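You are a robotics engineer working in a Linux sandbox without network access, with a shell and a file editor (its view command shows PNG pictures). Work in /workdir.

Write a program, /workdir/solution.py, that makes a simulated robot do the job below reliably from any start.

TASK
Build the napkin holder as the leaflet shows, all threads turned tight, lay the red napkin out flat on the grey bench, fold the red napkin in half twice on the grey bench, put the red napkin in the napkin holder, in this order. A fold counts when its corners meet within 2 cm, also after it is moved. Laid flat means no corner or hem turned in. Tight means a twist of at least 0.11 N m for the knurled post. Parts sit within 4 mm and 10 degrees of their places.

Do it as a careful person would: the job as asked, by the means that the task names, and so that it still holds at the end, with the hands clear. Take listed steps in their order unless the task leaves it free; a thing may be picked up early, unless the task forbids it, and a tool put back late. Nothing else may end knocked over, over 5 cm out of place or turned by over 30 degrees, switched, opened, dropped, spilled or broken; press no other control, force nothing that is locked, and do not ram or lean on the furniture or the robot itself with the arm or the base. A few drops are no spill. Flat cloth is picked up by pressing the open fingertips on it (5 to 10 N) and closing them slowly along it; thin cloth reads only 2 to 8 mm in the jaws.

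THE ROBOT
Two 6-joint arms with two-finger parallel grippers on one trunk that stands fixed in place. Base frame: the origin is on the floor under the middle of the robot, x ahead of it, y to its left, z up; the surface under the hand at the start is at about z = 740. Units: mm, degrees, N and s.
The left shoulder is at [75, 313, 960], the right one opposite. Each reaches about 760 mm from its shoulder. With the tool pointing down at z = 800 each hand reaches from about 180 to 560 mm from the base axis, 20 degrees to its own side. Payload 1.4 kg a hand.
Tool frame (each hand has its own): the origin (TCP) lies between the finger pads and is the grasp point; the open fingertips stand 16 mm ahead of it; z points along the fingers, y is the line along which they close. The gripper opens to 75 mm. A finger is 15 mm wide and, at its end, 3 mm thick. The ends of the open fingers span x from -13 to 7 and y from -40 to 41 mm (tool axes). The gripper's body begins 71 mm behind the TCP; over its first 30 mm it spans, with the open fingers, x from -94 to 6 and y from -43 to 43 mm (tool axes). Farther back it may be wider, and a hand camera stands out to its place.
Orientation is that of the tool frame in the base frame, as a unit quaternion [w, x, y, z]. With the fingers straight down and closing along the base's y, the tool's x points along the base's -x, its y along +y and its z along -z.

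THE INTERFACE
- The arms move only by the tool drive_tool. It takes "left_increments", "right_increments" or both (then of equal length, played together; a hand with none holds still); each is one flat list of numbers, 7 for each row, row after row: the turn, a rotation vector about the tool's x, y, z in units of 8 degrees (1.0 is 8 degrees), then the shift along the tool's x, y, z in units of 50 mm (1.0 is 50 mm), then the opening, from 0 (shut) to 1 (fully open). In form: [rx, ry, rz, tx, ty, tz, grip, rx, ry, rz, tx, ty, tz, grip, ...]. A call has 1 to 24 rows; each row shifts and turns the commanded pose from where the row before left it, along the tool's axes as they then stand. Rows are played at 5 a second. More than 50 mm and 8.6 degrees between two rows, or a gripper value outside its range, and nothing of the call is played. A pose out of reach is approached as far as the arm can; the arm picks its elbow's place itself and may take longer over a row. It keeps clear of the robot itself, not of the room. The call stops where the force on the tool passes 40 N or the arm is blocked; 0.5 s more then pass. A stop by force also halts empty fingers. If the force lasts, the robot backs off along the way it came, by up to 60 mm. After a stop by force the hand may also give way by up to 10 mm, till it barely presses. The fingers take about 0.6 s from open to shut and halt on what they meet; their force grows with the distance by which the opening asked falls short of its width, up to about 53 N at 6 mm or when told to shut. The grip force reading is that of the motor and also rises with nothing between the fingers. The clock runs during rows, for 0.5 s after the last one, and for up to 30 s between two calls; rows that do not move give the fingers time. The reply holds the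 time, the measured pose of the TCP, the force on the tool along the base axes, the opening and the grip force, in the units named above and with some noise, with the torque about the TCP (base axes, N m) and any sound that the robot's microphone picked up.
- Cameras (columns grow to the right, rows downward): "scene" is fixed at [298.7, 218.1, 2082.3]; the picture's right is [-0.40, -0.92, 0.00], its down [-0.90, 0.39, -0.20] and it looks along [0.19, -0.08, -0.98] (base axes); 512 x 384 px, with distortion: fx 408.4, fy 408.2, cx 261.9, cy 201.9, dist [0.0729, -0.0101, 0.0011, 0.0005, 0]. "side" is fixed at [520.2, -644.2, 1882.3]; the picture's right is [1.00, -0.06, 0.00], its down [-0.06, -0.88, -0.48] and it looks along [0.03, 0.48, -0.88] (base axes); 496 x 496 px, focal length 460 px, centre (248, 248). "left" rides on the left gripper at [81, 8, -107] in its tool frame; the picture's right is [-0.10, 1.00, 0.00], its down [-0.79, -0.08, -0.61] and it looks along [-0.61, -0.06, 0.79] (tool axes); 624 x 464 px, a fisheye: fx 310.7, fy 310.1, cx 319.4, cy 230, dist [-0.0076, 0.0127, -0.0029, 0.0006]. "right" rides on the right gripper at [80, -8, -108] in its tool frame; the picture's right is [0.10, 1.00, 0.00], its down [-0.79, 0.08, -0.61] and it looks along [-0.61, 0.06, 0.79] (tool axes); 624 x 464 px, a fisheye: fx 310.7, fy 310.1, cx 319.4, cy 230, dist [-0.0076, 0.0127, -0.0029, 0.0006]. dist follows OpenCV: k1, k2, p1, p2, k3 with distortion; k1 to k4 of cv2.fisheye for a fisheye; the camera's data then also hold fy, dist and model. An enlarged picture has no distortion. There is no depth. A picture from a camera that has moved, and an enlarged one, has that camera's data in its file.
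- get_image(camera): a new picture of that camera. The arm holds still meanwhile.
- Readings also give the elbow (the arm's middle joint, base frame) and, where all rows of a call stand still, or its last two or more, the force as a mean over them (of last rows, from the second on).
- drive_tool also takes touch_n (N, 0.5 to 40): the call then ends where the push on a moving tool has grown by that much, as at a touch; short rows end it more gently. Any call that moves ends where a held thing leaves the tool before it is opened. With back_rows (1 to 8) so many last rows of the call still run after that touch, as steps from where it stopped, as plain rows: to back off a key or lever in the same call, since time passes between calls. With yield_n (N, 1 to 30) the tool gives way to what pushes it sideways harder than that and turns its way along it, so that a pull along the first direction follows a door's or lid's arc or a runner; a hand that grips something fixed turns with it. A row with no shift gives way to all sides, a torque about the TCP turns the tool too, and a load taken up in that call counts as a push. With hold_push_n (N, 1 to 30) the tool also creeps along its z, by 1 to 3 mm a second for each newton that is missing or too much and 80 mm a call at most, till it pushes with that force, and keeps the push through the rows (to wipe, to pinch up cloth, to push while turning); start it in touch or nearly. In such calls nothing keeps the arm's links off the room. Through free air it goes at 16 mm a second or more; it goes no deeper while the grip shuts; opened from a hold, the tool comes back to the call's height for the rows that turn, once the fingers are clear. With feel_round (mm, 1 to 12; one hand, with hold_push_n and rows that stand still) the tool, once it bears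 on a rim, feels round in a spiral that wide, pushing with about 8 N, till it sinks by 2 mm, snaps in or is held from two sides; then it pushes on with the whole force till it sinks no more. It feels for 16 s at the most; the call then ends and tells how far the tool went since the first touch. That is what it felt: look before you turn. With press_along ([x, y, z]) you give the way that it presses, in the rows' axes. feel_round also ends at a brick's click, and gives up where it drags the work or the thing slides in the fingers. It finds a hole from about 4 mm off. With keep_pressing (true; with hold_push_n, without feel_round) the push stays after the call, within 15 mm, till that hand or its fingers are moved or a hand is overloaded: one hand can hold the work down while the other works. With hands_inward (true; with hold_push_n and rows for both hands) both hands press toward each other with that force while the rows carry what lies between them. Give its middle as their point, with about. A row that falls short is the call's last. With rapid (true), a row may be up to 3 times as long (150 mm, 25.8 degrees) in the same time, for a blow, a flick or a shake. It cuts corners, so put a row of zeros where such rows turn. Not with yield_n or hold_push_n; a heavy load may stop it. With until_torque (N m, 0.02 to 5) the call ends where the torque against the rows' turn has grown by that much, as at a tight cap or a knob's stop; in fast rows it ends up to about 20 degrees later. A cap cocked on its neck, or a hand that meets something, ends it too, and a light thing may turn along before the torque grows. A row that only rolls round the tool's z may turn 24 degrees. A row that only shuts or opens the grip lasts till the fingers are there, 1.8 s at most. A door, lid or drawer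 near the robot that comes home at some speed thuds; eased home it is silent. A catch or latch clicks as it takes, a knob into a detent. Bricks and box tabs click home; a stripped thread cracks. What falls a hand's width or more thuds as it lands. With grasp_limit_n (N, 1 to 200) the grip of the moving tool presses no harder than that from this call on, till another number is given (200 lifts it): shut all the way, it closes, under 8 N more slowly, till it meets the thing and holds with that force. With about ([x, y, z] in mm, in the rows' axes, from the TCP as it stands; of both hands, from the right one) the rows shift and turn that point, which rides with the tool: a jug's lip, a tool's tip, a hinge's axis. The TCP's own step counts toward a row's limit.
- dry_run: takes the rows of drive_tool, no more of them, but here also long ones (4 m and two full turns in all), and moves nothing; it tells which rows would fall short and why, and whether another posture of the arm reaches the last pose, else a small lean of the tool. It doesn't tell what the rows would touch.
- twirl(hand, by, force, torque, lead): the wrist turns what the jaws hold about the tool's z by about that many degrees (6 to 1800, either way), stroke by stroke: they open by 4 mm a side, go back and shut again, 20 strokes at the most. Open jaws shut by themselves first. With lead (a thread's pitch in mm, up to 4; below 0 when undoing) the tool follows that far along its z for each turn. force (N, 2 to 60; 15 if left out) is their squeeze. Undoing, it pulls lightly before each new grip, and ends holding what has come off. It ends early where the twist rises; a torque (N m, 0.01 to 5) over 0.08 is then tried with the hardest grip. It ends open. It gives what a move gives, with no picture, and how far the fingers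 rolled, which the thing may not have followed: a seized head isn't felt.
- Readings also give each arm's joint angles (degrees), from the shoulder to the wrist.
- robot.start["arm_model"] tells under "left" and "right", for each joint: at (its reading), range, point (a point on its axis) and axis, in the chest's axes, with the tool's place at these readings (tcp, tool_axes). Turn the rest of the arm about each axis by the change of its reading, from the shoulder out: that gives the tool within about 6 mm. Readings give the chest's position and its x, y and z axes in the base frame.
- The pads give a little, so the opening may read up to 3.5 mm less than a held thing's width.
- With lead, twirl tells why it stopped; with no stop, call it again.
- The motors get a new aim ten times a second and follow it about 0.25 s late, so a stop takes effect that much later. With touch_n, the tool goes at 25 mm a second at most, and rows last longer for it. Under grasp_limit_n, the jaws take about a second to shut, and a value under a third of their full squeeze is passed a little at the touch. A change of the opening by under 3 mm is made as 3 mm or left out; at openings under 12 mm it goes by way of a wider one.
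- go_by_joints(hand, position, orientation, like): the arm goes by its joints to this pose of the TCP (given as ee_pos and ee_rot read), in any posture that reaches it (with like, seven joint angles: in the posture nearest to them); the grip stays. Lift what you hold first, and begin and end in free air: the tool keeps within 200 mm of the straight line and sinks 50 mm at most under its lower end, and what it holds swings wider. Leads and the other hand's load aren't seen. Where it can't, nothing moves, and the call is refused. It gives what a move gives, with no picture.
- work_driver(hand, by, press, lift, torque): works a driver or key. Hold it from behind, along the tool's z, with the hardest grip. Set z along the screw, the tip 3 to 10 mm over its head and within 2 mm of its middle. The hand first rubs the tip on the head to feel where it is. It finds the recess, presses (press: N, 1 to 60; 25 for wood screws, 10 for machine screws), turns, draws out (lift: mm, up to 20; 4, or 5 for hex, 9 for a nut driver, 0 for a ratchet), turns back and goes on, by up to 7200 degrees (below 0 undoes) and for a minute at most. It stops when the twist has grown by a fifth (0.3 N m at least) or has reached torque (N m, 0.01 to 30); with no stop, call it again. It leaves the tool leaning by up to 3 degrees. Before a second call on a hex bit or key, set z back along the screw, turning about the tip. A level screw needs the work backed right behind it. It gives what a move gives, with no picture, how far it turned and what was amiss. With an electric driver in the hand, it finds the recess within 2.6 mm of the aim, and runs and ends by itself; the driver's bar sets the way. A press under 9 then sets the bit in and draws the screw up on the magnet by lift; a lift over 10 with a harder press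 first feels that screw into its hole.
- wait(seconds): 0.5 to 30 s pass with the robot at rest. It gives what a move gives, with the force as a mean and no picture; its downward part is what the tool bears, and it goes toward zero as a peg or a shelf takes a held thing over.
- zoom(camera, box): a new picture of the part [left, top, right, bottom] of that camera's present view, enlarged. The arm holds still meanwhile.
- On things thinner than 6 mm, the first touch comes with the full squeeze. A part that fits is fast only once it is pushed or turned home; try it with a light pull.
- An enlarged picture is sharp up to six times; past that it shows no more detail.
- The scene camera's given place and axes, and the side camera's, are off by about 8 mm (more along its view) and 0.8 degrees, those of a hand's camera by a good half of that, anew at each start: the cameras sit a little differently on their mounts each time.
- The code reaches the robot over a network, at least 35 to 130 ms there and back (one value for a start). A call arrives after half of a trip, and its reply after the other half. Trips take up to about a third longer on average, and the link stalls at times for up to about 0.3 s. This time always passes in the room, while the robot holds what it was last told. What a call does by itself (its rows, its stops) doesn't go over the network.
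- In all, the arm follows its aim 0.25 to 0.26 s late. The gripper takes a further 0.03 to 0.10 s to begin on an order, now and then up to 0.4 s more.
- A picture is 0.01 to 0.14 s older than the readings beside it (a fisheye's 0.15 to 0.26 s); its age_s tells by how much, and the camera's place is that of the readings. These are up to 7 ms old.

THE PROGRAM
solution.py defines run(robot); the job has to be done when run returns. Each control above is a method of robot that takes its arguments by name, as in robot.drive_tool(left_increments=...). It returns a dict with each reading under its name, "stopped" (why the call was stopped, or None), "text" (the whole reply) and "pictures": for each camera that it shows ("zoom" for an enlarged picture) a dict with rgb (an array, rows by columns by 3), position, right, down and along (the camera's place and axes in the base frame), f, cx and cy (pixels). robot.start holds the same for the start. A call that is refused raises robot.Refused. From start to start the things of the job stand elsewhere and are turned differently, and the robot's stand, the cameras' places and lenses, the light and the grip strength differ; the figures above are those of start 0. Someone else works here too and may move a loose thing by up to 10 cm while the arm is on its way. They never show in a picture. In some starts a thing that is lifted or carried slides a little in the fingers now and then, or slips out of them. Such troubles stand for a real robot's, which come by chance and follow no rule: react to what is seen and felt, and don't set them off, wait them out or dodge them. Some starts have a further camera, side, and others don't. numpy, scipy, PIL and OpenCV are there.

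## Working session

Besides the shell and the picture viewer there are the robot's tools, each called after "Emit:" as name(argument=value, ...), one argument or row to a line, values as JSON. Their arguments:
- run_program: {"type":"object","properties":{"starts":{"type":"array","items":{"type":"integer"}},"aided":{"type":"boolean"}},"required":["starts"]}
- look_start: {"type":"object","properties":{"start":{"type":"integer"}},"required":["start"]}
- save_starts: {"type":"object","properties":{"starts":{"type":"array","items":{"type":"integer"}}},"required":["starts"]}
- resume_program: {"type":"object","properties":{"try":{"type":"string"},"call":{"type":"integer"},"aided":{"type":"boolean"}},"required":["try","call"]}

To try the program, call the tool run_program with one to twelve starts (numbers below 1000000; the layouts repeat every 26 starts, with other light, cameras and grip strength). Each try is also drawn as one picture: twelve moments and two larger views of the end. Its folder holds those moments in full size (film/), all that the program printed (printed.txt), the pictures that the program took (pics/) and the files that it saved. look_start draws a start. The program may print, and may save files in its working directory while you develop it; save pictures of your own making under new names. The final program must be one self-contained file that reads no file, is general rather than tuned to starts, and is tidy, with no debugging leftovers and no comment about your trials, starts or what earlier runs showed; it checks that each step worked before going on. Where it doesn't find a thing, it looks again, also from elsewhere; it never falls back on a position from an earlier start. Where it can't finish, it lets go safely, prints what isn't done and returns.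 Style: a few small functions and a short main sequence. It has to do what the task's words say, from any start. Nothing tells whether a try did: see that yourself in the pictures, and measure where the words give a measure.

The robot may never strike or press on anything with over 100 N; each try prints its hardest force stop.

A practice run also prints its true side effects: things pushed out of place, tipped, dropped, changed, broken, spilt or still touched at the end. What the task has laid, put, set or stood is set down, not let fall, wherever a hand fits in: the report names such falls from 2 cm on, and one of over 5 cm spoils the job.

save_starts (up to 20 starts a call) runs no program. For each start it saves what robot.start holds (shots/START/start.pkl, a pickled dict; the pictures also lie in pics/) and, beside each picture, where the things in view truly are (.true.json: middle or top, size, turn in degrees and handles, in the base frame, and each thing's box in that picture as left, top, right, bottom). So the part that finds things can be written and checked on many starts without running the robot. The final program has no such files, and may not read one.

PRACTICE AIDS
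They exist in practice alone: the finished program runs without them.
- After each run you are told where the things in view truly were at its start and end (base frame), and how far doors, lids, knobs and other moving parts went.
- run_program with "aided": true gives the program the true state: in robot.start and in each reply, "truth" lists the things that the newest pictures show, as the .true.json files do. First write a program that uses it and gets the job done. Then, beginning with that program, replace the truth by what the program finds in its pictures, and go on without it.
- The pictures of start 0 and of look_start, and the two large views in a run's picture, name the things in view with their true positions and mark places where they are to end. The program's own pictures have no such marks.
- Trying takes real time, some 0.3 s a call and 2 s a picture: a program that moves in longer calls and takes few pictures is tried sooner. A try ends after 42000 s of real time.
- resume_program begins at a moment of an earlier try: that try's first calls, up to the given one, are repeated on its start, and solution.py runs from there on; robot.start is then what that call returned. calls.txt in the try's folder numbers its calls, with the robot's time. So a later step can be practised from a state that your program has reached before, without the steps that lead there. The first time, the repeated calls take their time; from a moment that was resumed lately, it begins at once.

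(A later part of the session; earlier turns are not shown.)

Emit:
run_program(
  starts=[54,55,80,81,106,107,132,133,158,159,184,185],
  aided=true,
)

```text
start 54: the program ran to its end; ended at 938 s after 609 calls; force stops 0; side effects: none; picture: runs/156_start54/film.png
truly, at the start (base frame, mm): napkin holder middle [501.0, -301.0, 752.0], turned -152.0 degrees; name plate middle [334.0, 392.0, 769.0], turned -69.0 degrees; wire rail middle [491.0, 491.0, 778.0], turned -69.0 degrees; knurled post middle [388.0, 492.0, 757.0], turned -115.0 degrees; wire rail middle [517.0, 426.0, 778.0], turned -69.0 degrees; knurled post middle [673.0, 387.0, 751.0], turned 4.0 degrees; red napkin middle [492.0, 147.0, 760.0], its own corners [[519.0, 202.0, 741.0], [597.0, 111.0, 741.0], [521.0, 47.0, 741.0], [347.0, 227.0, 741.0]], 24% lying open; grey bench top [648.0, 80.0, 740.0], turned -90.0 degrees; napkin holder top [501.0, -301.0, 752.0], turned -152.0 degrees; rail board middle [453.0, 439.0, 755.0], turned -69.0 degrees
truly, at the end (base frame, mm): napkin holder middle [501.0, -301.0, 752.0], turned -152.0 degrees; name plate middle [336.0, 400.0, 769.0], turned -71.0 degrees; wire rail middle [495.0, 498.0, 778.0], turned -71.0 degrees; knurled post middle [402.0, 516.0, 756.0], turned -144.0 degrees; wire rail middle [519.0, 432.0, 778.0], turned -71.0 degrees; knurled post middle [673.0, 387.0, 751.0], turned 4.0 degrees; red napkin middle [396.0, 84.0, 741.0], its own corners [[487.0, 271.0, 741.0], [484.0, -100.0, 741.0], [484.0, -106.0, 742.0], [487.0, 266.0, 751.0]], 51% lying open; grey bench top [648.0, 80.0, 740.0], turned -90.0 degrees; napkin holder top [501.0, -301.0, 752.0], turned -152.0 degrees; rail board middle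 [455.0, 447.0, 755.0], turned -71.0 degrees

start 55: the program ran to its end; ended at 752 s after 491 calls; force stops 1, the hardest at 49 N; side effects: napkin is still touched; picture: runs/156_start55/film.png
truly, at the start (base frame, mm): napkin holder middle [508.0, -368.0, 752.0], turned 42.0 degrees; name plate middle [340.0, 391.0, 769.0], turned -103.0 degrees; wire rail middle [527.0, 383.0, 778.0], turned -103.0 degrees; knurled post middle [647.0, 407.0, 751.0], turned 43.0 degrees; wire rail middle [510.0, 315.0, 778.0], turned -103.0 degrees; knurled post middle [386.0, 378.0, 760.0], turned -58.0 degrees; red napkin middle [506.0, -6.0, 759.0], its own corners [[539.0, 16.0, 741.0], [593.0, -76.0, 742.0], [491.0, -103.0, 741.0], [377.0, 105.0, 741.0]], 24% lying open; grey bench top [648.0, -20.0, 740.0], turned -90.0 degrees; napkin holder top [508.0, -368.0, 752.0], turned 42.0 degrees; rail board middle [465.0, 361.0, 755.0], turned -103.0 degrees
truly, at the end (base frame, mm): napkin holder middle [508.0, -368.0, 752.0], turned 42.0 degrees; name plate middle [340.0, 391.0, 769.0], turned -103.0 degrees; wire rail middle [527.0, 383.0, 778.0], turned -103.0 degrees; knurled post middle [647.0, 407.0, 751.0], turned 43.0 degrees; wire rail middle [510.0, 315.0, 778.0], turned -103.0 degrees; knurled post middle [386.0, 378.0, 760.0], turned -58.0 degrees; red napkin middle [365.0, 103.0, 748.0], its own corners [[471.0, 171.0, 741.0], [465.0, 183.0, 741.0], [465.0, 163.0, 744.0], [445.0, 178.0, 741.0]], 23% lying open; grey bench top [648.0, -20.0, 740.0], turned -90.0 degrees; napkin holder top [508.0, -368.0, 752.0], turned 42.0 degrees; rail board middle [465.0, 361.0, 755.0], turned -103.0 degrees

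start 80: the program ran to its end; ended at 892 s after 556 calls; force stops 0; side effects: none; picture: runs/156_start80/film.png
truly, at the start (base frame, mm): napkin holder middle [501.0, -301.0, 752.0], turned -152.0 degrees; name plate middle [334.0, 392.0, 769.0], turned -69.0 degrees; wire rail middle [491.0, 491.0, 778.0], turned -69.0 degrees; knurled post middle [388.0, 492.0, 757.0], turned -115.0 degrees; wire rail middle [517.0, 426.0, 778.0], turned -69.0 degrees; knurled post middle [673.0, 387.0, 751.0], turned 4.0 degrees; red napkin middle [492.0, 147.0, 760.0], its own corners [[519.0, 202.0, 741.0], [597.0, 111.0, 741.0], [521.0, 47.0, 741.0], [347.0, 227.0, 741.0]], 24% lying open; grey bench top [648.0, 80.0, 740.0], turned -90.0 degrees; napkin holder top [501.0, -301.0, 752.0], turned -152.0 degrees; rail board middle [453.0, 439.0, 755.0], turned -69.0 degrees
truly, at the end (base frame, mm): napkin holder middle [501.0, -301.0, 752.0], turned -152.0 degrees; name plate middle [334.0, 392.0, 769.0], turned -69.0 degrees; wire rail middle [491.0, 491.0, 778.0], turned -69.0 degrees; knurled post middle [388.0, 492.0, 757.0], turned -115.0 degrees; wire rail middle [517.0, 426.0, 778.0], turned -69.0 degrees; knurled post middle [673.0, 387.0, 751.0], turned 4.0 degrees; red napkin middle [459.0, 106.0, 743.0], its own corners [[556.0, -80.0, 741.0], [311.0, -59.0, 758.0], [287.0, 288.0, 742.0], [539.0, 294.0, 741.0]], 81% lying open; grey bench top [648.0, 80.0, 740.0], turned -90.0 degrees; napkin holder top [501.0, -301.0, 752.0], turned -152.0 degrees; rail board middle [453.0, 439.0, 755.0], turned -69.0 degrees; teal t-shirt middle [882.0, 250.0, 781.0], its own corners (two of the hem, then the upper outer ends) [[838.0, 114.0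, 742.0], [863.0, 250.0, 741.0], [959.0, 164.0, 743.0], [803.0, 180.0, 741.0]], the middle of its top edge [891.0, 389.0, 749.0], 13% lying open; leaflet middle [884.0, -216.0, 873.0], turned -79.0 degrees

start 81: the program ran to its end; ended at 755 s after 513 calls; force stops 0; side effects: none; picture: runs/156_start81/film.png
truly, at the start (base frame, mm): napkin holder middle [508.0, -368.0, 752.0], turned 42.0 degrees; name plate middle [340.0, 391.0, 769.0], turned -103.0 degrees; wire rail middle [527.0, 383.0, 778.0], turned -103.0 degrees; knurled post middle [647.0, 407.0, 751.0], turned 43.0 degrees; wire rail middle [510.0, 315.0, 778.0], turned -103.0 degrees; knurled post middle [386.0, 378.0, 760.0], turned -58.0 degrees; red napkin middle [506.0, -6.0, 759.0], its own corners [[539.0, 16.0, 741.0], [593.0, -76.0, 742.0], [491.0, -103.0, 741.0], [377.0, 105.0, 741.0]], 24% lying open; grey bench top [648.0, -20.0, 740.0], turned -90.0 degrees; napkin holder top [508.0, -368.0, 752.0], turned 42.0 degrees; rail board middle [465.0, 361.0, 755.0], turned -103.0 degrees
truly, at the end (base frame, mm): napkin holder middle [508.0, -368.0, 752.0], turned 42.0 degrees; name plate middle [340.0, 391.0, 769.0], turned -103.0 degrees; wire rail middle [527.0, 383.0, 778.0], turned -103.0 degrees; knurled post middle [647.0, 407.0, 751.0], turned 43.0 degrees; wire rail middle [510.0, 315.0, 778.0], turned -103.0 degrees; knurled post middle [386.0, 378.0, 760.0], turned -58.0 degrees; red napkin middle [457.0, 37.0, 744.0], its own corners [[272.0, 196.0, 741.0], [631.0, 207.0, 744.0], [627.0, -72.0, 743.0], [275.0, -96.0, 741.0]], 75% lying open; grey bench top [648.0, -20.0, 740.0], turned -90.0 degrees; napkin holder top [508.0, -368.0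, 752.0], turned 42.0 degrees; rail board middle [465.0, 361.0, 755.0], turned -103.0 degrees

start 106: the program ran to its end; ended at 843 s after 544 calls; force stops 1, the hardest at 40 N; side effects: none; picture: runs/156_start106/film.png
truly, at the start (base frame, mm): napkin holder middle [501.0, -301.0, 752.0], turned -152.0 degrees; name plate middle [334.0, 392.0, 769.0], turned -69.0 degrees; wire rail middle [491.0, 491.0, 778.0], turned -69.0 degrees; knurled post middle [388.0, 492.0, 757.0], turned -115.0 degrees; wire rail middle [517.0, 426.0, 778.0], turned -69.0 degrees; knurled post middle [673.0, 387.0, 751.0], turned 4.0 degrees; red napkin middle [492.0, 147.0, 760.0], its own corners [[519.0, 202.0, 741.0], [597.0, 111.0, 741.0], [521.0, 47.0, 741.0], [347.0, 227.0, 741.0]], 24% lying open; grey bench top [648.0, 80.0, 740.0], turned -90.0 degrees; napkin holder top [501.0, -301.0, 752.0], turned -152.0 degrees; rail board middle [453.0, 439.0, 755.0], turned -69.0 degrees
truly, at the end (base frame, mm): napkin holder middle [501.0, -301.0, 752.0], turned -152.0 degrees; name plate middle [334.0, 392.0, 769.0], turned -69.0 degrees; wire rail middle [491.0, 491.0, 778.0], turned -69.0 degrees; knurled post middle [388.0, 492.0, 757.0], turned -115.0 degrees; wire rail middle [517.0, 426.0, 778.0], turned -69.0 degrees; knurled post middle [673.0, 387.0, 751.0], turned 4.0 degrees; red napkin middle [399.0, 82.0, 742.0], its own corners [[496.0, 268.0, 743.0], [473.0, -109.0, 741.0], [470.0, -105.0, 746.0], [482.0, 254.0, 756.0]], 49% lying open; grey bench top [648.0, 80.0, 740.0], turned -90.0 degrees; napkin holder top [501.0, -301.0, 752.0], turned -152.0 degrees; rail board middle [453.0, 439.0, 755.0], turned -69.0 degrees

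start 107: the program ran to its end; ended at 785 s after 512 calls; force stops 2, the hardest at 44 N; side effects: none; picture: runs/156_start107/film.png
truly, at the start (base frame, mm): napkin holder middle [508.0, -368.0, 752.0], turned 42.0 degrees; name plate middle [340.0, 391.0, 769.0], turned -103.0 degrees; wire rail middle [527.0, 383.0, 778.0], turned -103.0 degrees; knurled post middle [647.0, 407.0, 751.0], turned 43.0 degrees; wire rail middle [510.0, 315.0, 778.0], turned -103.0 degrees; knurled post middle [386.0, 378.0, 760.0], turned -58.0 degrees; red napkin middle [506.0, -6.0, 759.0], its own corners [[539.0, 16.0, 741.0], [593.0, -76.0, 742.0], [491.0, -103.0, 741.0], [377.0, 105.0, 741.0]], 24% lying open; grey bench top [648.0, -20.0, 740.0], turned -90.0 degrees; napkin holder top [508.0, -368.0, 752.0], turned 42.0 degrees; rail board middle [465.0, 361.0, 755.0], turned -103.0 degrees
truly, at the end (base frame, mm): napkin holder middle [508.0, -368.0, 752.0], turned 42.0 degrees; name plate middle [340.0, 391.0, 769.0], turned -103.0 degrees; wire rail middle [527.0, 383.0, 778.0], turned -103.0 degrees; knurled post middle [647.0, 407.0, 751.0], turned 43.0 degrees; wire rail middle [510.0, 315.0, 778.0], turned -103.0 degrees; knurled post middle [386.0, 378.0, 760.0], turned -58.0 degrees; red napkin middle [482.0, 31.0, 744.0], its own corners [[552.0, 198.0, 742.0], [306.0, 199.0, 741.0], [367.0, 54.0, 741.0], [556.0, -92.0, 747.0]], 62% lying open; grey bench top [648.0, -20.0, 740.0], turned -90.0 degrees; napkin holder top [508.0, -368.0, 752.0], turned 42.0 degrees; rail board middle [465.0, 361.0, 755.0], turned -103.0 degrees; teal t-shirt middle [882.0, 150.0, 781.0], its own corners (two of the hem, then the upper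 outer ends) [[838.0, 14.0, 742.0], [863.0, 150.0, 741.0], [959.0, 64.0, 743.0], [803.0, 80.0, 741.0]], the middle of its top edge [891.0, 289.0, 749.0], 13% lying open; leaflet middle [873.0, -332.0, 873.0], turned -89.0 degrees

start 132: the program ran to its end; ended at 793 s after 519 calls; force stops 0; side effects: none; picture: runs/156_start132/film.png
truly, at the start (base frame, mm): napkin holder middle [501.0, -301.0, 752.0], turned -152.0 degrees; name plate middle [334.0, 392.0, 769.0], turned -69.0 degrees; wire rail middle [491.0, 491.0, 778.0], turned -69.0 degrees; knurled post middle [388.0, 492.0, 757.0], turned -115.0 degrees; wire rail middle [517.0, 426.0, 778.0], turned -69.0 degrees; knurled post middle [673.0, 387.0, 751.0], turned 4.0 degrees; red napkin middle [492.0, 147.0, 760.0], its own corners [[519.0, 202.0, 741.0], [597.0, 111.0, 741.0], [521.0, 47.0, 741.0], [347.0, 227.0, 741.0]], 24% lying open; grey bench top [648.0, 80.0, 740.0], turned -90.0 degrees; napkin holder top [501.0, -301.0, 752.0], turned -152.0 degrees; rail board middle [453.0, 439.0, 755.0], turned -69.0 degrees
truly, at the end (base frame, mm): napkin holder middle [501.0, -301.0, 752.0], turned -152.0 degrees; name plate middle [334.0, 392.0, 769.0], turned -69.0 degrees; wire rail middle [491.0, 491.0, 778.0], turned -69.0 degrees; knurled post middle [388.0, 492.0, 757.0], turned -115.0 degrees; wire rail middle [517.0, 426.0, 778.0], turned -69.0 degrees; knurled post middle [673.0, 387.0, 751.0], turned 4.0 degrees; red napkin middle [464.0, 71.0, 747.0], its own corners [[536.0, 242.0, 743.0], [533.0, -7.0, 763.0], [434.0, 3.0, 741.0], [289.0, 213.0, 741.0]], 53% lying open; grey bench top [648.0, 80.0, 740.0], turned -90.0 degrees; napkin holder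 top [501.0, -301.0, 752.0], turned -152.0 degrees; rail board middle [453.0, 439.0, 755.0], turned -69.0 degrees; teal t-shirt middle [882.0, 250.0, 781.0], its own corners (two of the hem, then the upper outer ends) [[838.0, 114.0, 742.0], [863.0, 250.0, 741.0], [959.0, 164.0, 743.0], [803.0, 180.0, 741.0]], the middle of its top edge [891.0, 389.0, 749.0], 13% lying open; leaflet middle [884.0, -216.0, 873.0], turned -79.0 degrees

start 133: the program ran to its end; ended at 924 s after 566 calls; force stops 0; side effects: none; picture: runs/156_start133/film.png
truly, at the start (base frame, mm): napkin holder middle [508.0, -368.0, 752.0], turned 42.0 degrees; name plate middle [340.0, 391.0, 769.0], turned -103.0 degrees; wire rail middle [527.0, 383.0, 778.0], turned -103.0 degrees; knurled post middle [647.0, 407.0, 751.0], turned 43.0 degrees; wire rail middle [510.0, 315.0, 778.0], turned -103.0 degrees; knurled post middle [386.0, 378.0, 760.0], turned -58.0 degrees; red napkin middle [506.0, -6.0, 759.0], its own corners [[539.0, 16.0, 741.0], [593.0, -76.0, 742.0], [491.0, -103.0, 741.0], [377.0, 105.0, 741.0]], 24% lying open; grey bench top [648.0, -20.0, 740.0], turned -90.0 degrees; napkin holder top [508.0, -368.0, 752.0], turned 42.0 degrees; rail board middle [465.0, 361.0, 755.0], turned -103.0 degrees
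truly, at the end (base frame, mm): napkin holder middle [508.0, -368.0, 752.0], turned 42.0 degrees; name plate middle [340.0, 391.0, 769.0], turned -103.0 degrees; wire rail middle [527.0, 383.0, 778.0], turned -103.0 degrees; knurled post middle [647.0, 407.0, 751.0], turned 43.0 degrees; wire rail middle [510.0, 315.0, 778.0], turned -103.0 degrees; knurled post middle [386.0, 378.0, 760.0], turned -58.0 degrees; red napkin middle [412.0, 107.0, 743.0], its own corners [[488.0, 202.0, 741.0], [491.0, 198.0, 744.0], [498.0, 203.0, 742.0], [495.0, 205.0, 742.0]], 26% lying open; grey bench top [648.0, -20.0, 740.0], turned -90.0 degrees; napkin holder top [508.0, -368.0, 752.0], turned 42.0 degrees; rail board middle [465.0, 361.0, 755.0], turned -103.0 degrees

start 158: the program ran to its end; ended at 841 s after 535 calls; force stops 1, the hardest at 52 N; side effects: none; picture: runs/156_start158/film.png
truly, at the start (base frame, mm): napkin holder middle [501.0, -301.0, 752.0], turned -152.0 degrees; name plate middle [334.0, 392.0, 769.0], turned -69.0 degrees; wire rail middle [491.0, 491.0, 778.0], turned -69.0 degrees; knurled post middle [388.0, 492.0, 757.0], turned -115.0 degrees; wire rail middle [517.0, 426.0, 778.0], turned -69.0 degrees; knurled post middle [673.0, 387.0, 751.0], turned 4.0 degrees; red napkin middle [492.0, 147.0, 760.0], its own corners [[519.0, 202.0, 741.0], [597.0, 111.0, 741.0], [521.0, 47.0, 741.0], [347.0, 227.0, 741.0]], 24% lying open; grey bench top [648.0, 80.0, 740.0], turned -90.0 degrees; napkin holder top [501.0, -301.0, 752.0], turned -152.0 degrees; rail board middle [453.0, 439.0, 755.0], turned -69.0 degrees
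truly, at the end (base frame, mm): napkin holder middle [501.0, -301.0, 752.0], turned -152.0 degrees; name plate middle [337.0, 393.0, 769.0], turned -69.0 degrees; wire rail middle [493.0, 492.0, 778.0], turned -69.0 degrees; knurled post middle [388.0, 493.0, 757.0], turned -105.0 degrees; wire rail middle [519.0, 427.0, 778.0], turned -69.0 degrees; knurled post middle [673.0, 387.0, 751.0], turned 4.0 degrees; red napkin middle [399.0, 86.0, 741.0], its own corners [[489.0, 273.0, 749.0], [489.0, -101.0, 744.0], [486.0, -103.0, 744.0], [490.0, 266.0, 741.0]], 51% lying open; grey bench top [648.0, 80.0, 740.0], turned -90.0 degrees; napkin holder top [501.0, -301.0, 752.0], turned -152.0 degrees; rail board middle [455.0, 440.0, 755.0], turned -69.0 degrees

start 159: the program ran to its end; ended at 971 s after 604 calls; force stops 0; side effects: none; picture: runs/156_start159/film.png
truly, at the start (base frame, mm): napkin holder middle [508.0, -368.0, 752.0], turned 42.0 degrees; name plate middle [340.0, 391.0, 769.0], turned -103.0 degrees; wire rail middle [527.0, 383.0, 778.0], turned -103.0 degrees; knurled post middle [647.0, 407.0, 751.0], turned 43.0 degrees; wire rail middle [510.0, 315.0, 778.0], turned -103.0 degrees; knurled post middle [386.0, 378.0, 760.0], turned -58.0 degrees; red napkin middle [506.0, -6.0, 759.0], its own corners [[539.0, 16.0, 741.0], [593.0, -76.0, 742.0], [491.0, -103.0, 741.0], [377.0, 105.0, 741.0]], 24% lying open; grey bench top [648.0, -20.0, 740.0], turned -90.0 degrees; napkin holder top [508.0, -368.0, 752.0], turned 42.0 degrees; rail board middle [465.0, 361.0, 755.0], turned -103.0 degrees
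truly, at the end (base frame, mm): napkin holder middle [508.0, -368.0, 752.0], turned 42.0 degrees; name plate middle [340.0, 391.0, 769.0], turned -103.0 degrees; wire rail middle [527.0, 383.0, 778.0], turned -103.0 degrees; knurled post middle [647.0, 407.0, 751.0], turned 43.0 degrees; wire rail middle [510.0, 315.0, 778.0], turned -103.0 degrees; knurled post middle [386.0, 378.0, 760.0], turned -58.0 degrees; red napkin middle [404.0, 56.0, 743.0], its own corners [[497.0, 146.0, 741.0], [500.0, 144.0, 742.0], [495.0, 136.0, 746.0], [487.0, 141.0, 741.0]], 26% lying open; grey bench top [648.0, -20.0, 740.0], turned -90.0 degrees; napkin holder top [508.0, -368.0, 752.0], turned 42.0 degrees; rail board middle [465.0, 361.0, 755.0], turned -103.0 degrees

start 184: the program ran to its end; ended at 719 s after 469 calls; force stops 1, the hardest at 40 N; side effects: none; picture: runs/156_start184/film.png
truly, at the start (base frame, mm): napkin holder middle [501.0, -301.0, 752.0], turned -152.0 degrees; name plate middle [334.0, 392.0, 769.0], turned -69.0 degrees; wire rail middle [491.0, 491.0, 778.0], turned -69.0 degrees; knurled post middle [388.0, 492.0, 757.0], turned -115.0 degrees; wire rail middle [517.0, 426.0, 778.0], turned -69.0 degrees; knurled post middle [673.0, 387.0, 751.0], turned 4.0 degrees; red napkin middle [492.0, 147.0, 760.0], its own corners [[519.0, 202.0, 741.0], [597.0, 111.0, 741.0], [521.0, 47.0, 741.0], [347.0, 227.0, 741.0]], 24% lying open; grey bench top [648.0, 80.0, 740.0], turned -90.0 degrees; napkin holder top [501.0, -301.0, 752.0], turned -152.0 degrees; rail board middle [453.0, 439.0, 755.0], turned -69.0 degrees
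truly, at the end (base frame, mm): napkin holder middle [501.0, -301.0, 752.0], turned -152.0 degrees; name plate middle [334.0, 392.0, 769.0], turned -69.0 degrees; wire rail middle [491.0, 491.0, 778.0], turned -69.0 degrees; knurled post middle [388.0, 492.0, 757.0], turned -115.0 degrees; wire rail middle [517.0, 426.0, 778.0], turned -69.0 degrees; knurled post middle [673.0, 387.0, 751.0], turned 4.0 degrees; red napkin middle [400.0, 58.0, 745.0], its own corners [[485.0, 164.0, 742.0], [501.0, 112.0, 741.0], [503.0, 114.0, 742.0], [484.0, 160.0, 741.0]], 27% lying open; grey bench top [648.0, 80.0, 740.0], turned -90.0 degrees; napkin holder top [501.0, -301.0, 752.0], turned -152.0 degrees; rail board middle [453.0, 439.0, 755.0], turned -69.0 degrees

start 185: the program ran to its end; ended at 851 s after 562 calls; force stops 3, the hardest at 40 N; side effects: none; picture: runs/156_start185/film.png
truly, at the start (base frame, mm): napkin holder middle [508.0, -368.0, 752.0], turned 42.0 degrees; name plate middle [340.0, 391.0, 769.0], turned -103.0 degrees; wire rail middle [527.0, 383.0, 778.0], turned -103.0 degrees; knurled post middle [647.0, 407.0, 751.0], turned 43.0 degrees; wire rail middle [510.0, 315.0, 778.0], turned -103.0 degrees; knurled post middle [386.0, 378.0, 760.0], turned -58.0 degrees; red napkin middle [506.0, -6.0, 759.0], its own corners [[539.0, 16.0, 741.0], [593.0, -76.0, 742.0], [491.0, -103.0, 741.0], [377.0, 105.0, 741.0]], 24% lying open; grey bench top [648.0, -20.0, 740.0], turned -90.0 degrees; napkin holder top [508.0, -368.0, 752.0], turned 42.0 degrees; rail board middle [465.0, 361.0, 755.0], turned -103.0 degrees
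truly, at the end (base frame, mm): napkin holder middle [508.0, -368.0, 752.0], turned 42.0 degrees; name plate middle [340.0, 391.0, 769.0], turned -103.0 degrees; wire rail middle [527.0, 383.0, 778.0], turned -103.0 degrees; knurled post middle [647.0, 407.0, 751.0], turned 43.0 degrees; wire rail middle [510.0, 315.0, 778.0], turned -103.0 degrees; knurled post middle [386.0, 378.0, 760.0], turned -58.0 degrees; red napkin middle [427.0, 8.0, 749.0], its own corners [[281.0, -2.0, 741.0], [503.0, -75.0, 741.0], [606.0, 115.0, 741.0], [267.0, 121.0, 741.0]], 45% lying open; grey bench top [648.0, -20.0, 740.0], turned -90.0 degrees; napkin holder top [508.0, -368.0, 752.0], turned 42.0 degrees; rail board middle [465.0, 361.0, 755.0], turned -103.0 degrees; teal t-shirt middle [882.0, 150.0, 781.0], its own corners (two of the hem, then the upper outer ends) [[838.0, 14.0, 742.0], [863.0, 150.0, 741.0], [959.0, 64.0, 743.0], [803.0, 80.0, 741.0]], the middle of its top edge [891.0, 289.0, 749.0], 13% lying open; leaflet middle [873.0, -332.0, 873.0], turned -89.0 degrees
```

```bash
cd /workdir && ./st.sh 156 | head -150
```

```text
19:54
106: 1:24 r 2:75 H 3:97 roll28 FLAT7 4:97 F 5:(1,5) b1,-0,-1 A w 6:(9,13) b11,16,6 R [a pinch did not take] 7:(9,13) b11,15,5 B w 8:(13,14) b14,17,8 R [a pinch did not take] 9:(12,14) b13,18,7 C w 10:(17,40) b21,30,11 11:(17,40) [check_first_fold] {check_first_fold} 12:(17,40) u [a pinch did not take] 13:(21,40) r [a pinch did not take] 14:(34,36) r 15:79 H 16:93 s 17:95 s 18:98 roll28 FLAT36 19:98 F 20:(5,18) b2,1,1 B w 21:(6,24) b11,11,-1 R [a pinch did not take] END | 41min
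107: 1:24 r 2:73 H 3:94 roll28 FLAT7 4:94 F 5:(16,20) b12,15,13 B w 6:(24,29) b23,24,21 R [a pinch did not take] 7:(24,29) b22,24,20 C w 8:(26,27) b19,19,21 R [a pinch did not take] 9:(26,26) b19,19,21 D w 10:(26,27) b19,20,22 11:(26,27) T 12:(25,27) b21,22,22 st5 13:(25,27) F 14:<53> {square} 15:<53> u 16:46 r 17:57 r 18:56 r 19:61 r 20:62 r END | 41min
132: 1:24 r 2:74 H 3:97 roll16 FLAT7 4:97 F 5:(2,3) b1,2,1 C w 6:(2,6) b9,7,2 7:(2,6) T 8:(2,6) b7,5,0 st5 9:(2,6) F 10:<38> R [a pinch did not take] 12:<46> R [a pinch did not take] 13:(12,28) R [a pinch did not take] 14:(12,28) R [a pinch did not take] 15:(12,28) R 16:29 {square} 17:29 u 18:25 r 19:49 r END | 41min
133: 1:24 r 2:67 H 3:98 roll16 FLAT6 4:98 F 5:(0,1) b-0,-0,1 D w 6:(1,2) b1,1,1 A w 7:(1,5) b4,2,-0 B w 8:(1,9) b6,4,-1 {brim} 9:(1,9) u 10:75 H 11:86 s 12:88 s 13:84 H 14:83 s 15:85 s 16:85 r 17:67 H 18:96 roll28 FLAT33 19:96 F 20:(2,5) b1,0,1 A w 21:(12,15) b14,11,6 22:(12,15) T 23:(12,16) b16,11,6 st0 24:(12,16) F END | 47min
158: 1:24 r 2:71 H 3:99 roll28 FLAT8 4:99 F 5:(10,11) b0,0,1 A w 6:(20,21) b15,20,12 R [a pinch did not take] 7:(21,21) b18,20,12 B w 8:(17,31) b30,20,10 R [a pinch did not take] 9:(16,37) {strip} 10:(16,37) u [a pinch did not take] 11:(16,39) r [a pinch did not take] 12:(31,36) r 13:85 r 14:74 H 15:97 s 16:98 roll28 FLAT39 17:98 F END | 41min
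159: 1:24 r 2:70 H 3:95 s 4:97 roll28 FLAT8 5:97 F 6:(12,23) b0,5,14 B w 7:(16,25) b8,14,15 R [a pinch did not take] 8:(15,25) b8,14,16 C w 9:(22,24) b18,19,14 R [a pinch did not take] 10:(22,25) b19,18,14 D w 11:(23,30) b26,19,13 12:(23,30) T 13:(23,30) {strip} 14:(23,30) r 15:37 r 16:74 H 17:95 s 18:97 roll16 FLAT30 19:97 F 20:(2,9) b-0,1,-1 C w 21:(10,10) b9,7,-1 22:(10,10) T 23:(9,11) b9,6,1 st0 24:(9,11) F 25:<11> R END | 41min
184: 1:24 r 2:78 H 3:98 roll16 FLAT9 4:98 F 5:(2,6) b-0,1,1 C w 6:(1,7) b7,7,0 7:(1,7) T 8:(1,7) b6,6,1 st0 9:(1,7) F [a pinch did not take] 10:(1,6) F 11:<18> R 13:<16> R 15:<32> R END | 41min
185: 1:24 r 2:72 H 3:100 roll16 FLAT8 4:100 F 5:(1,3) b1,1,0 D w 6:(6,14) b15,15,2 R [a pinch did not take] 7:(6,14) b14,16,1 A w 8:(5,23) b23,17,1 R [a pinch did not take] 9:(5,22) b23,18,3 B w 10:(7,26) b27,25,5 11:(7,26) T 12:(7,27) b28,23,4 st0 13:(7,27) F 14:<39> R 16:<36> R 18:<28> R [a pinch did not take] 20:<28> R 21:<21> u END | 43min
54: 1:24 r 2:67 H 3:98 roll28 FLAT7 4:98 F 5:(2,6) b1,0,2 A w 6:(5,17) b17,15,3 R 7:(30,30) {strip} 8:(30,30) u 9:85 r 10:72 H 11:98 roll28 FLAT21 12:98 F 13:(2,7) b1,0,1 B w 14:(13,18) b18,12,5 R [a pinch did not take] 15:(13,18) b16,12,5 C w 16:(22,31) b25,25,18 R [a pinch did not take] 17:(22,31) {strip} 18:(22,31) u 19:91 s 20:94 s 21:94 s 22:95 s 23:94 r 24:79 H 25:97 roll16 FLAT39 26:97 F END | 43min
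55: 1:24 r 2:67 H 3:94 s 4:97 roll28 FLAT7 5:97 F 6:(4,6) b2,2,2 B w 7:(5,20) b19,18,5 R [a pinch did not take] 8:(5,20) b20,18,5 C w 9:(10,24) b21,20,12 R [a pinch did not take] 10:(9,23) b19,20,12 D w 11:(9,19) b17,18,11 12:(9,19) T 13:(8,19) b17,18,10 st0 14:(8,19) F [a pinch did not take] 15:(7,19) F [a pinch did not take] 16:(3,20) no F END | 45min
80: 1:24 r 2:79 H 3:100 roll16 FLAT6 4:100 F 5:(6,11) b1,2,3 C w 6:(5,15) b7,8,3 7:(5,15) T 8:(3,15) b6,5,3 st0 9:(3,15) F 10:<42> R 12:<36> R 14:30 {square} 15:30 u 16:46 H 17:99 s 18:97 s 19:96 s 20:95 s 21:96 H 22:96 s 23:98 s 24:98 s 25:97 s 26:98 r END | 43min
81: 1:24 r 2:71 H 3:98 roll16 FLAT7 4:98 F 5:(2,5) b-0,1,-0 D w 6:(1,12) b13,9,-1 7:(1,12) T 8:(1,11) b12,8,-0 st0 9:(1,11) F [a pinch did not take] 10:(11,14) no F [a pinch did not take] 11:(10,19) no F [a pinch did not take] 12:(18,19) no F 13:24 {square} 14:24 u 15:48 H END | 42min
```

```bash
cd /workdir && cat tests/lab1.py && wc -l src/*.py tests/lab0.py tests/hooks.py tests/full0.py && cat st.sh
```

```text
CAP = 2460
STARTS = [54, 55, 80, 81, 106, 107, 132, 133, 158, 159, 184, 185]
VARIANTS = {'A': (28, 34, 0, 9, -6), 'B': (28, 34, 0.8, 9, 4), 'C': (45, 34, 0.8, 9, 4), 'D': (8, 32, 0.8, 6, 3)}
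def lab(room, flat, cycle):
    k = STARTS.index(start_no()) + cycle; Scoop.roll = (28.0, 16.0)[k // 2 % 2]; tell(f'roll{Scoop.roll:.0f} FLAT{(_tm.time() - cur["t0"]) / 60:.0f}')
    fold = make(room, 'fold', plan_first_fold); opened, margin = fold.end[:2, 0], flat.margin(fold.start[:2, 0])
    def measured(limit=30):
        c = look(room); expect(gap(c, 1) < limit, 'strip'); b = brims(c, opened, margin); tell('b' + ','.join('%.0f' % v for v in b[::2])); return b
    measured()
    for i in range(3):
        v = 'ABCD'[(k + i) % 4]; tell(v)
        try: plan_tweak(room, cur['c'], opened, (80, -80), *VARIANTS[v]).play(cur['c'])
        except Failed as e: tell(f'[{str(e)[:20]}]'); let_go_and_look(room)
        b = measured(45)
        if b[2] > 5 and b.max() < 15: break
        if i < 2 and b.max() > 5:
            try: d = plan_relay(room, cur['c'], opened, square_to(opened), FOLD_PULL); d.play(cur['c']); opened = d.end[:2, 0]
            except Failed as e: tell(f'[{str(e)[:20]}]'); let_go_and_look(room)
            measured()
    expect(b.max() < 30 and b[2] > 4, 'brim')
    opened = make(room, 'turn', plan_turn, opened).turned(opened); b = measured()
    stretch = 5 * (k // 4 % 2); tell(f'st{stretch}')
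    fold = make(room, 'fold2', plan_second_fold, opened, np.clip(b[2] - 4, 5, 9), stretch); inward, opened = fold.end[:2, 0], fold.turned(opened)
    for i in range(4):
        c = look(room); c.view.ways = inward, opened; keep(c.view, c.name); expect(gap(c, -1) < 45, 'square')
        if i < 3:
            scoop = make(room, 'relay', plan_relay, inward, opened, (STOW_PULL, FOLD_PULL)[i == 1]); inward, opened = scoop.end[:2, 0], scoop.turned(opened)
   241 src/a_geometry.py
   165 src/a_vision.py
    65 src/a_zshapes.py
   207 src/b_robot.py
   207 src/c_plan.py
   206 src/d_survey.py
   330 src/e_parts.py
   662 src/f_assemble.py
   160 src/g_cloth.py
   378 src/h_handling.py
   341 src/i_napkin.py
    25 tests/lab0.py
    73 tests/hooks.py
    25 tests/full0.py
  3085 total
#!/bin/sh
cd /workdir/runs; date +%H:%M; for d in $1_start*; do echo "${d#*start}: $(cat $d/story.txt 2>/dev/null)"; done
```

```bash
cd /workdir && ls -la --time-style=full-iso runs | tail -16; ls -la --time-style=full-iso runs/156_start54 | head -20; ls -la --time-style=full-iso solution.py
```

```text
drwxr-xr-x   4 agent agent  4096 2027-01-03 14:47:12.422528346 +0000 155_start63
drwxr-xr-x   4 agent agent  4096 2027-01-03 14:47:17.274528550 +0000 155_start80
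drwxr-xr-x   4 agent agent 12288 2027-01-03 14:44:49.958522337 +0000 155_start81
drwxr-xr-x   4 agent agent  4096 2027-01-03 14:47:14.810528446 +0000 155_start89
drwxr-xr-x   4 agent agent  4096 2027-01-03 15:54:08.342697730 +0000 156_start106
drwxr-xr-x   4 agent agent  4096 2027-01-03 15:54:20.826698257 +0000 156_start107
drwxr-xr-x   4 agent agent  4096 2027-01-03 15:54:20.450698241 +0000 156_start132
drwxr-xr-x   4 agent agent  4096 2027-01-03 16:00:27.350713716 +0000 156_start133
drwxr-xr-x   4 agent agent  4096 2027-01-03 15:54:17.150698102 +0000 156_start158
drwxr-xr-x   4 agent agent  4096 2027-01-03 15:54:31.994698728 +0000 156_start159
drwxr-xr-x   4 agent agent  4096 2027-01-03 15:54:14.114697974 +0000 156_start184
drwxr-xr-x   4 agent agent  4096 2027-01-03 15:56:44.082704299 +0000 156_start185
drwxr-xr-x   4 agent agent  4096 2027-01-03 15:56:03.346702581 +0000 156_start54
drwxr-xr-x   4 agent agent  4096 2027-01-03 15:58:03.026707629 +0000 156_start55
drwxr-xr-x   4 agent agent  4096 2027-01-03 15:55:44.754701797 +0000 156_start80
drwxr-xr-x   4 agent agent  4096 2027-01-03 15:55:30.810701209 +0000 156_start81
total 159972
drwxr-xr-x   4 agent agent      4096 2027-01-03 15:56:03.346702581 +0000 .
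drwxr-xr-x 330 agent agent     12288 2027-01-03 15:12:55.550593432 +0000 ..
-rw-r--r--   1 agent agent 113666659 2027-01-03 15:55:43.950701763 +0000 calls.pkl
-rw-r--r--   1 agent agent     13021 1970-01-01 00:00:00.000000000 +0000 calls.txt
-rw-r--r--   1 agent agent    599983 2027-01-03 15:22:39.973351506 +0000 ck_127.pkl
-rw-r--r--   1 agent agent    599985 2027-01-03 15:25:06.974624282 +0000 ck_162.pkl
-rw-r--r--   1 agent agent    599986 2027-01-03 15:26:42.911180679 +0000 ck_192.pkl
-rw-r--r--   1 agent agent    599986 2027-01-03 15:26:43.705093497 +0000 ck_194.pkl
-rw-r--r--   1 agent agent    600966 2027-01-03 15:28:30.182862625 +0000 ck_217.pkl
-rw-r--r--   1 agent agent    599972 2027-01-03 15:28:36.706407551 +0000 ck_221.pkl
-rw-r--r--   1 agent agent    600965 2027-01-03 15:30:44.739650148 +0000 ck_249.pkl
-rw-r--r--   1 agent agent    599968 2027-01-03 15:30:51.527701363 +0000 ck_253.pkl
-rw-r--r--   1 agent agent    600468 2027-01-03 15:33:43.174646055 +0000 ck_284.pkl
-rw-r--r--   1 agent agent    599968 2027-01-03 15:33:49.238062391 +0000 ck_288.pkl
-rw-r--r--   1 agent agent    599968 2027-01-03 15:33:51.592608175 +0000 ck_290.pkl
-rw-r--r--   1 agent agent    599986 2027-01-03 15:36:50.038015319 +0000 ck_328.pkl
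-rw-r--r--   1 agent agent    599983 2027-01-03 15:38:06.965434512 +0000 ck_355.pkl
-rw-r--r--   1 agent agent    599988 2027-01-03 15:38:50.638068259 +0000 ck_377.pkl
-rw-r--r--   1 agent agent    599983 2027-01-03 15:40:27.572521852 +0000 ck_404.pkl
-rw-r--r-- 1 agent agent 168752 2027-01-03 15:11:19.470661063 +0000 solution.py
```

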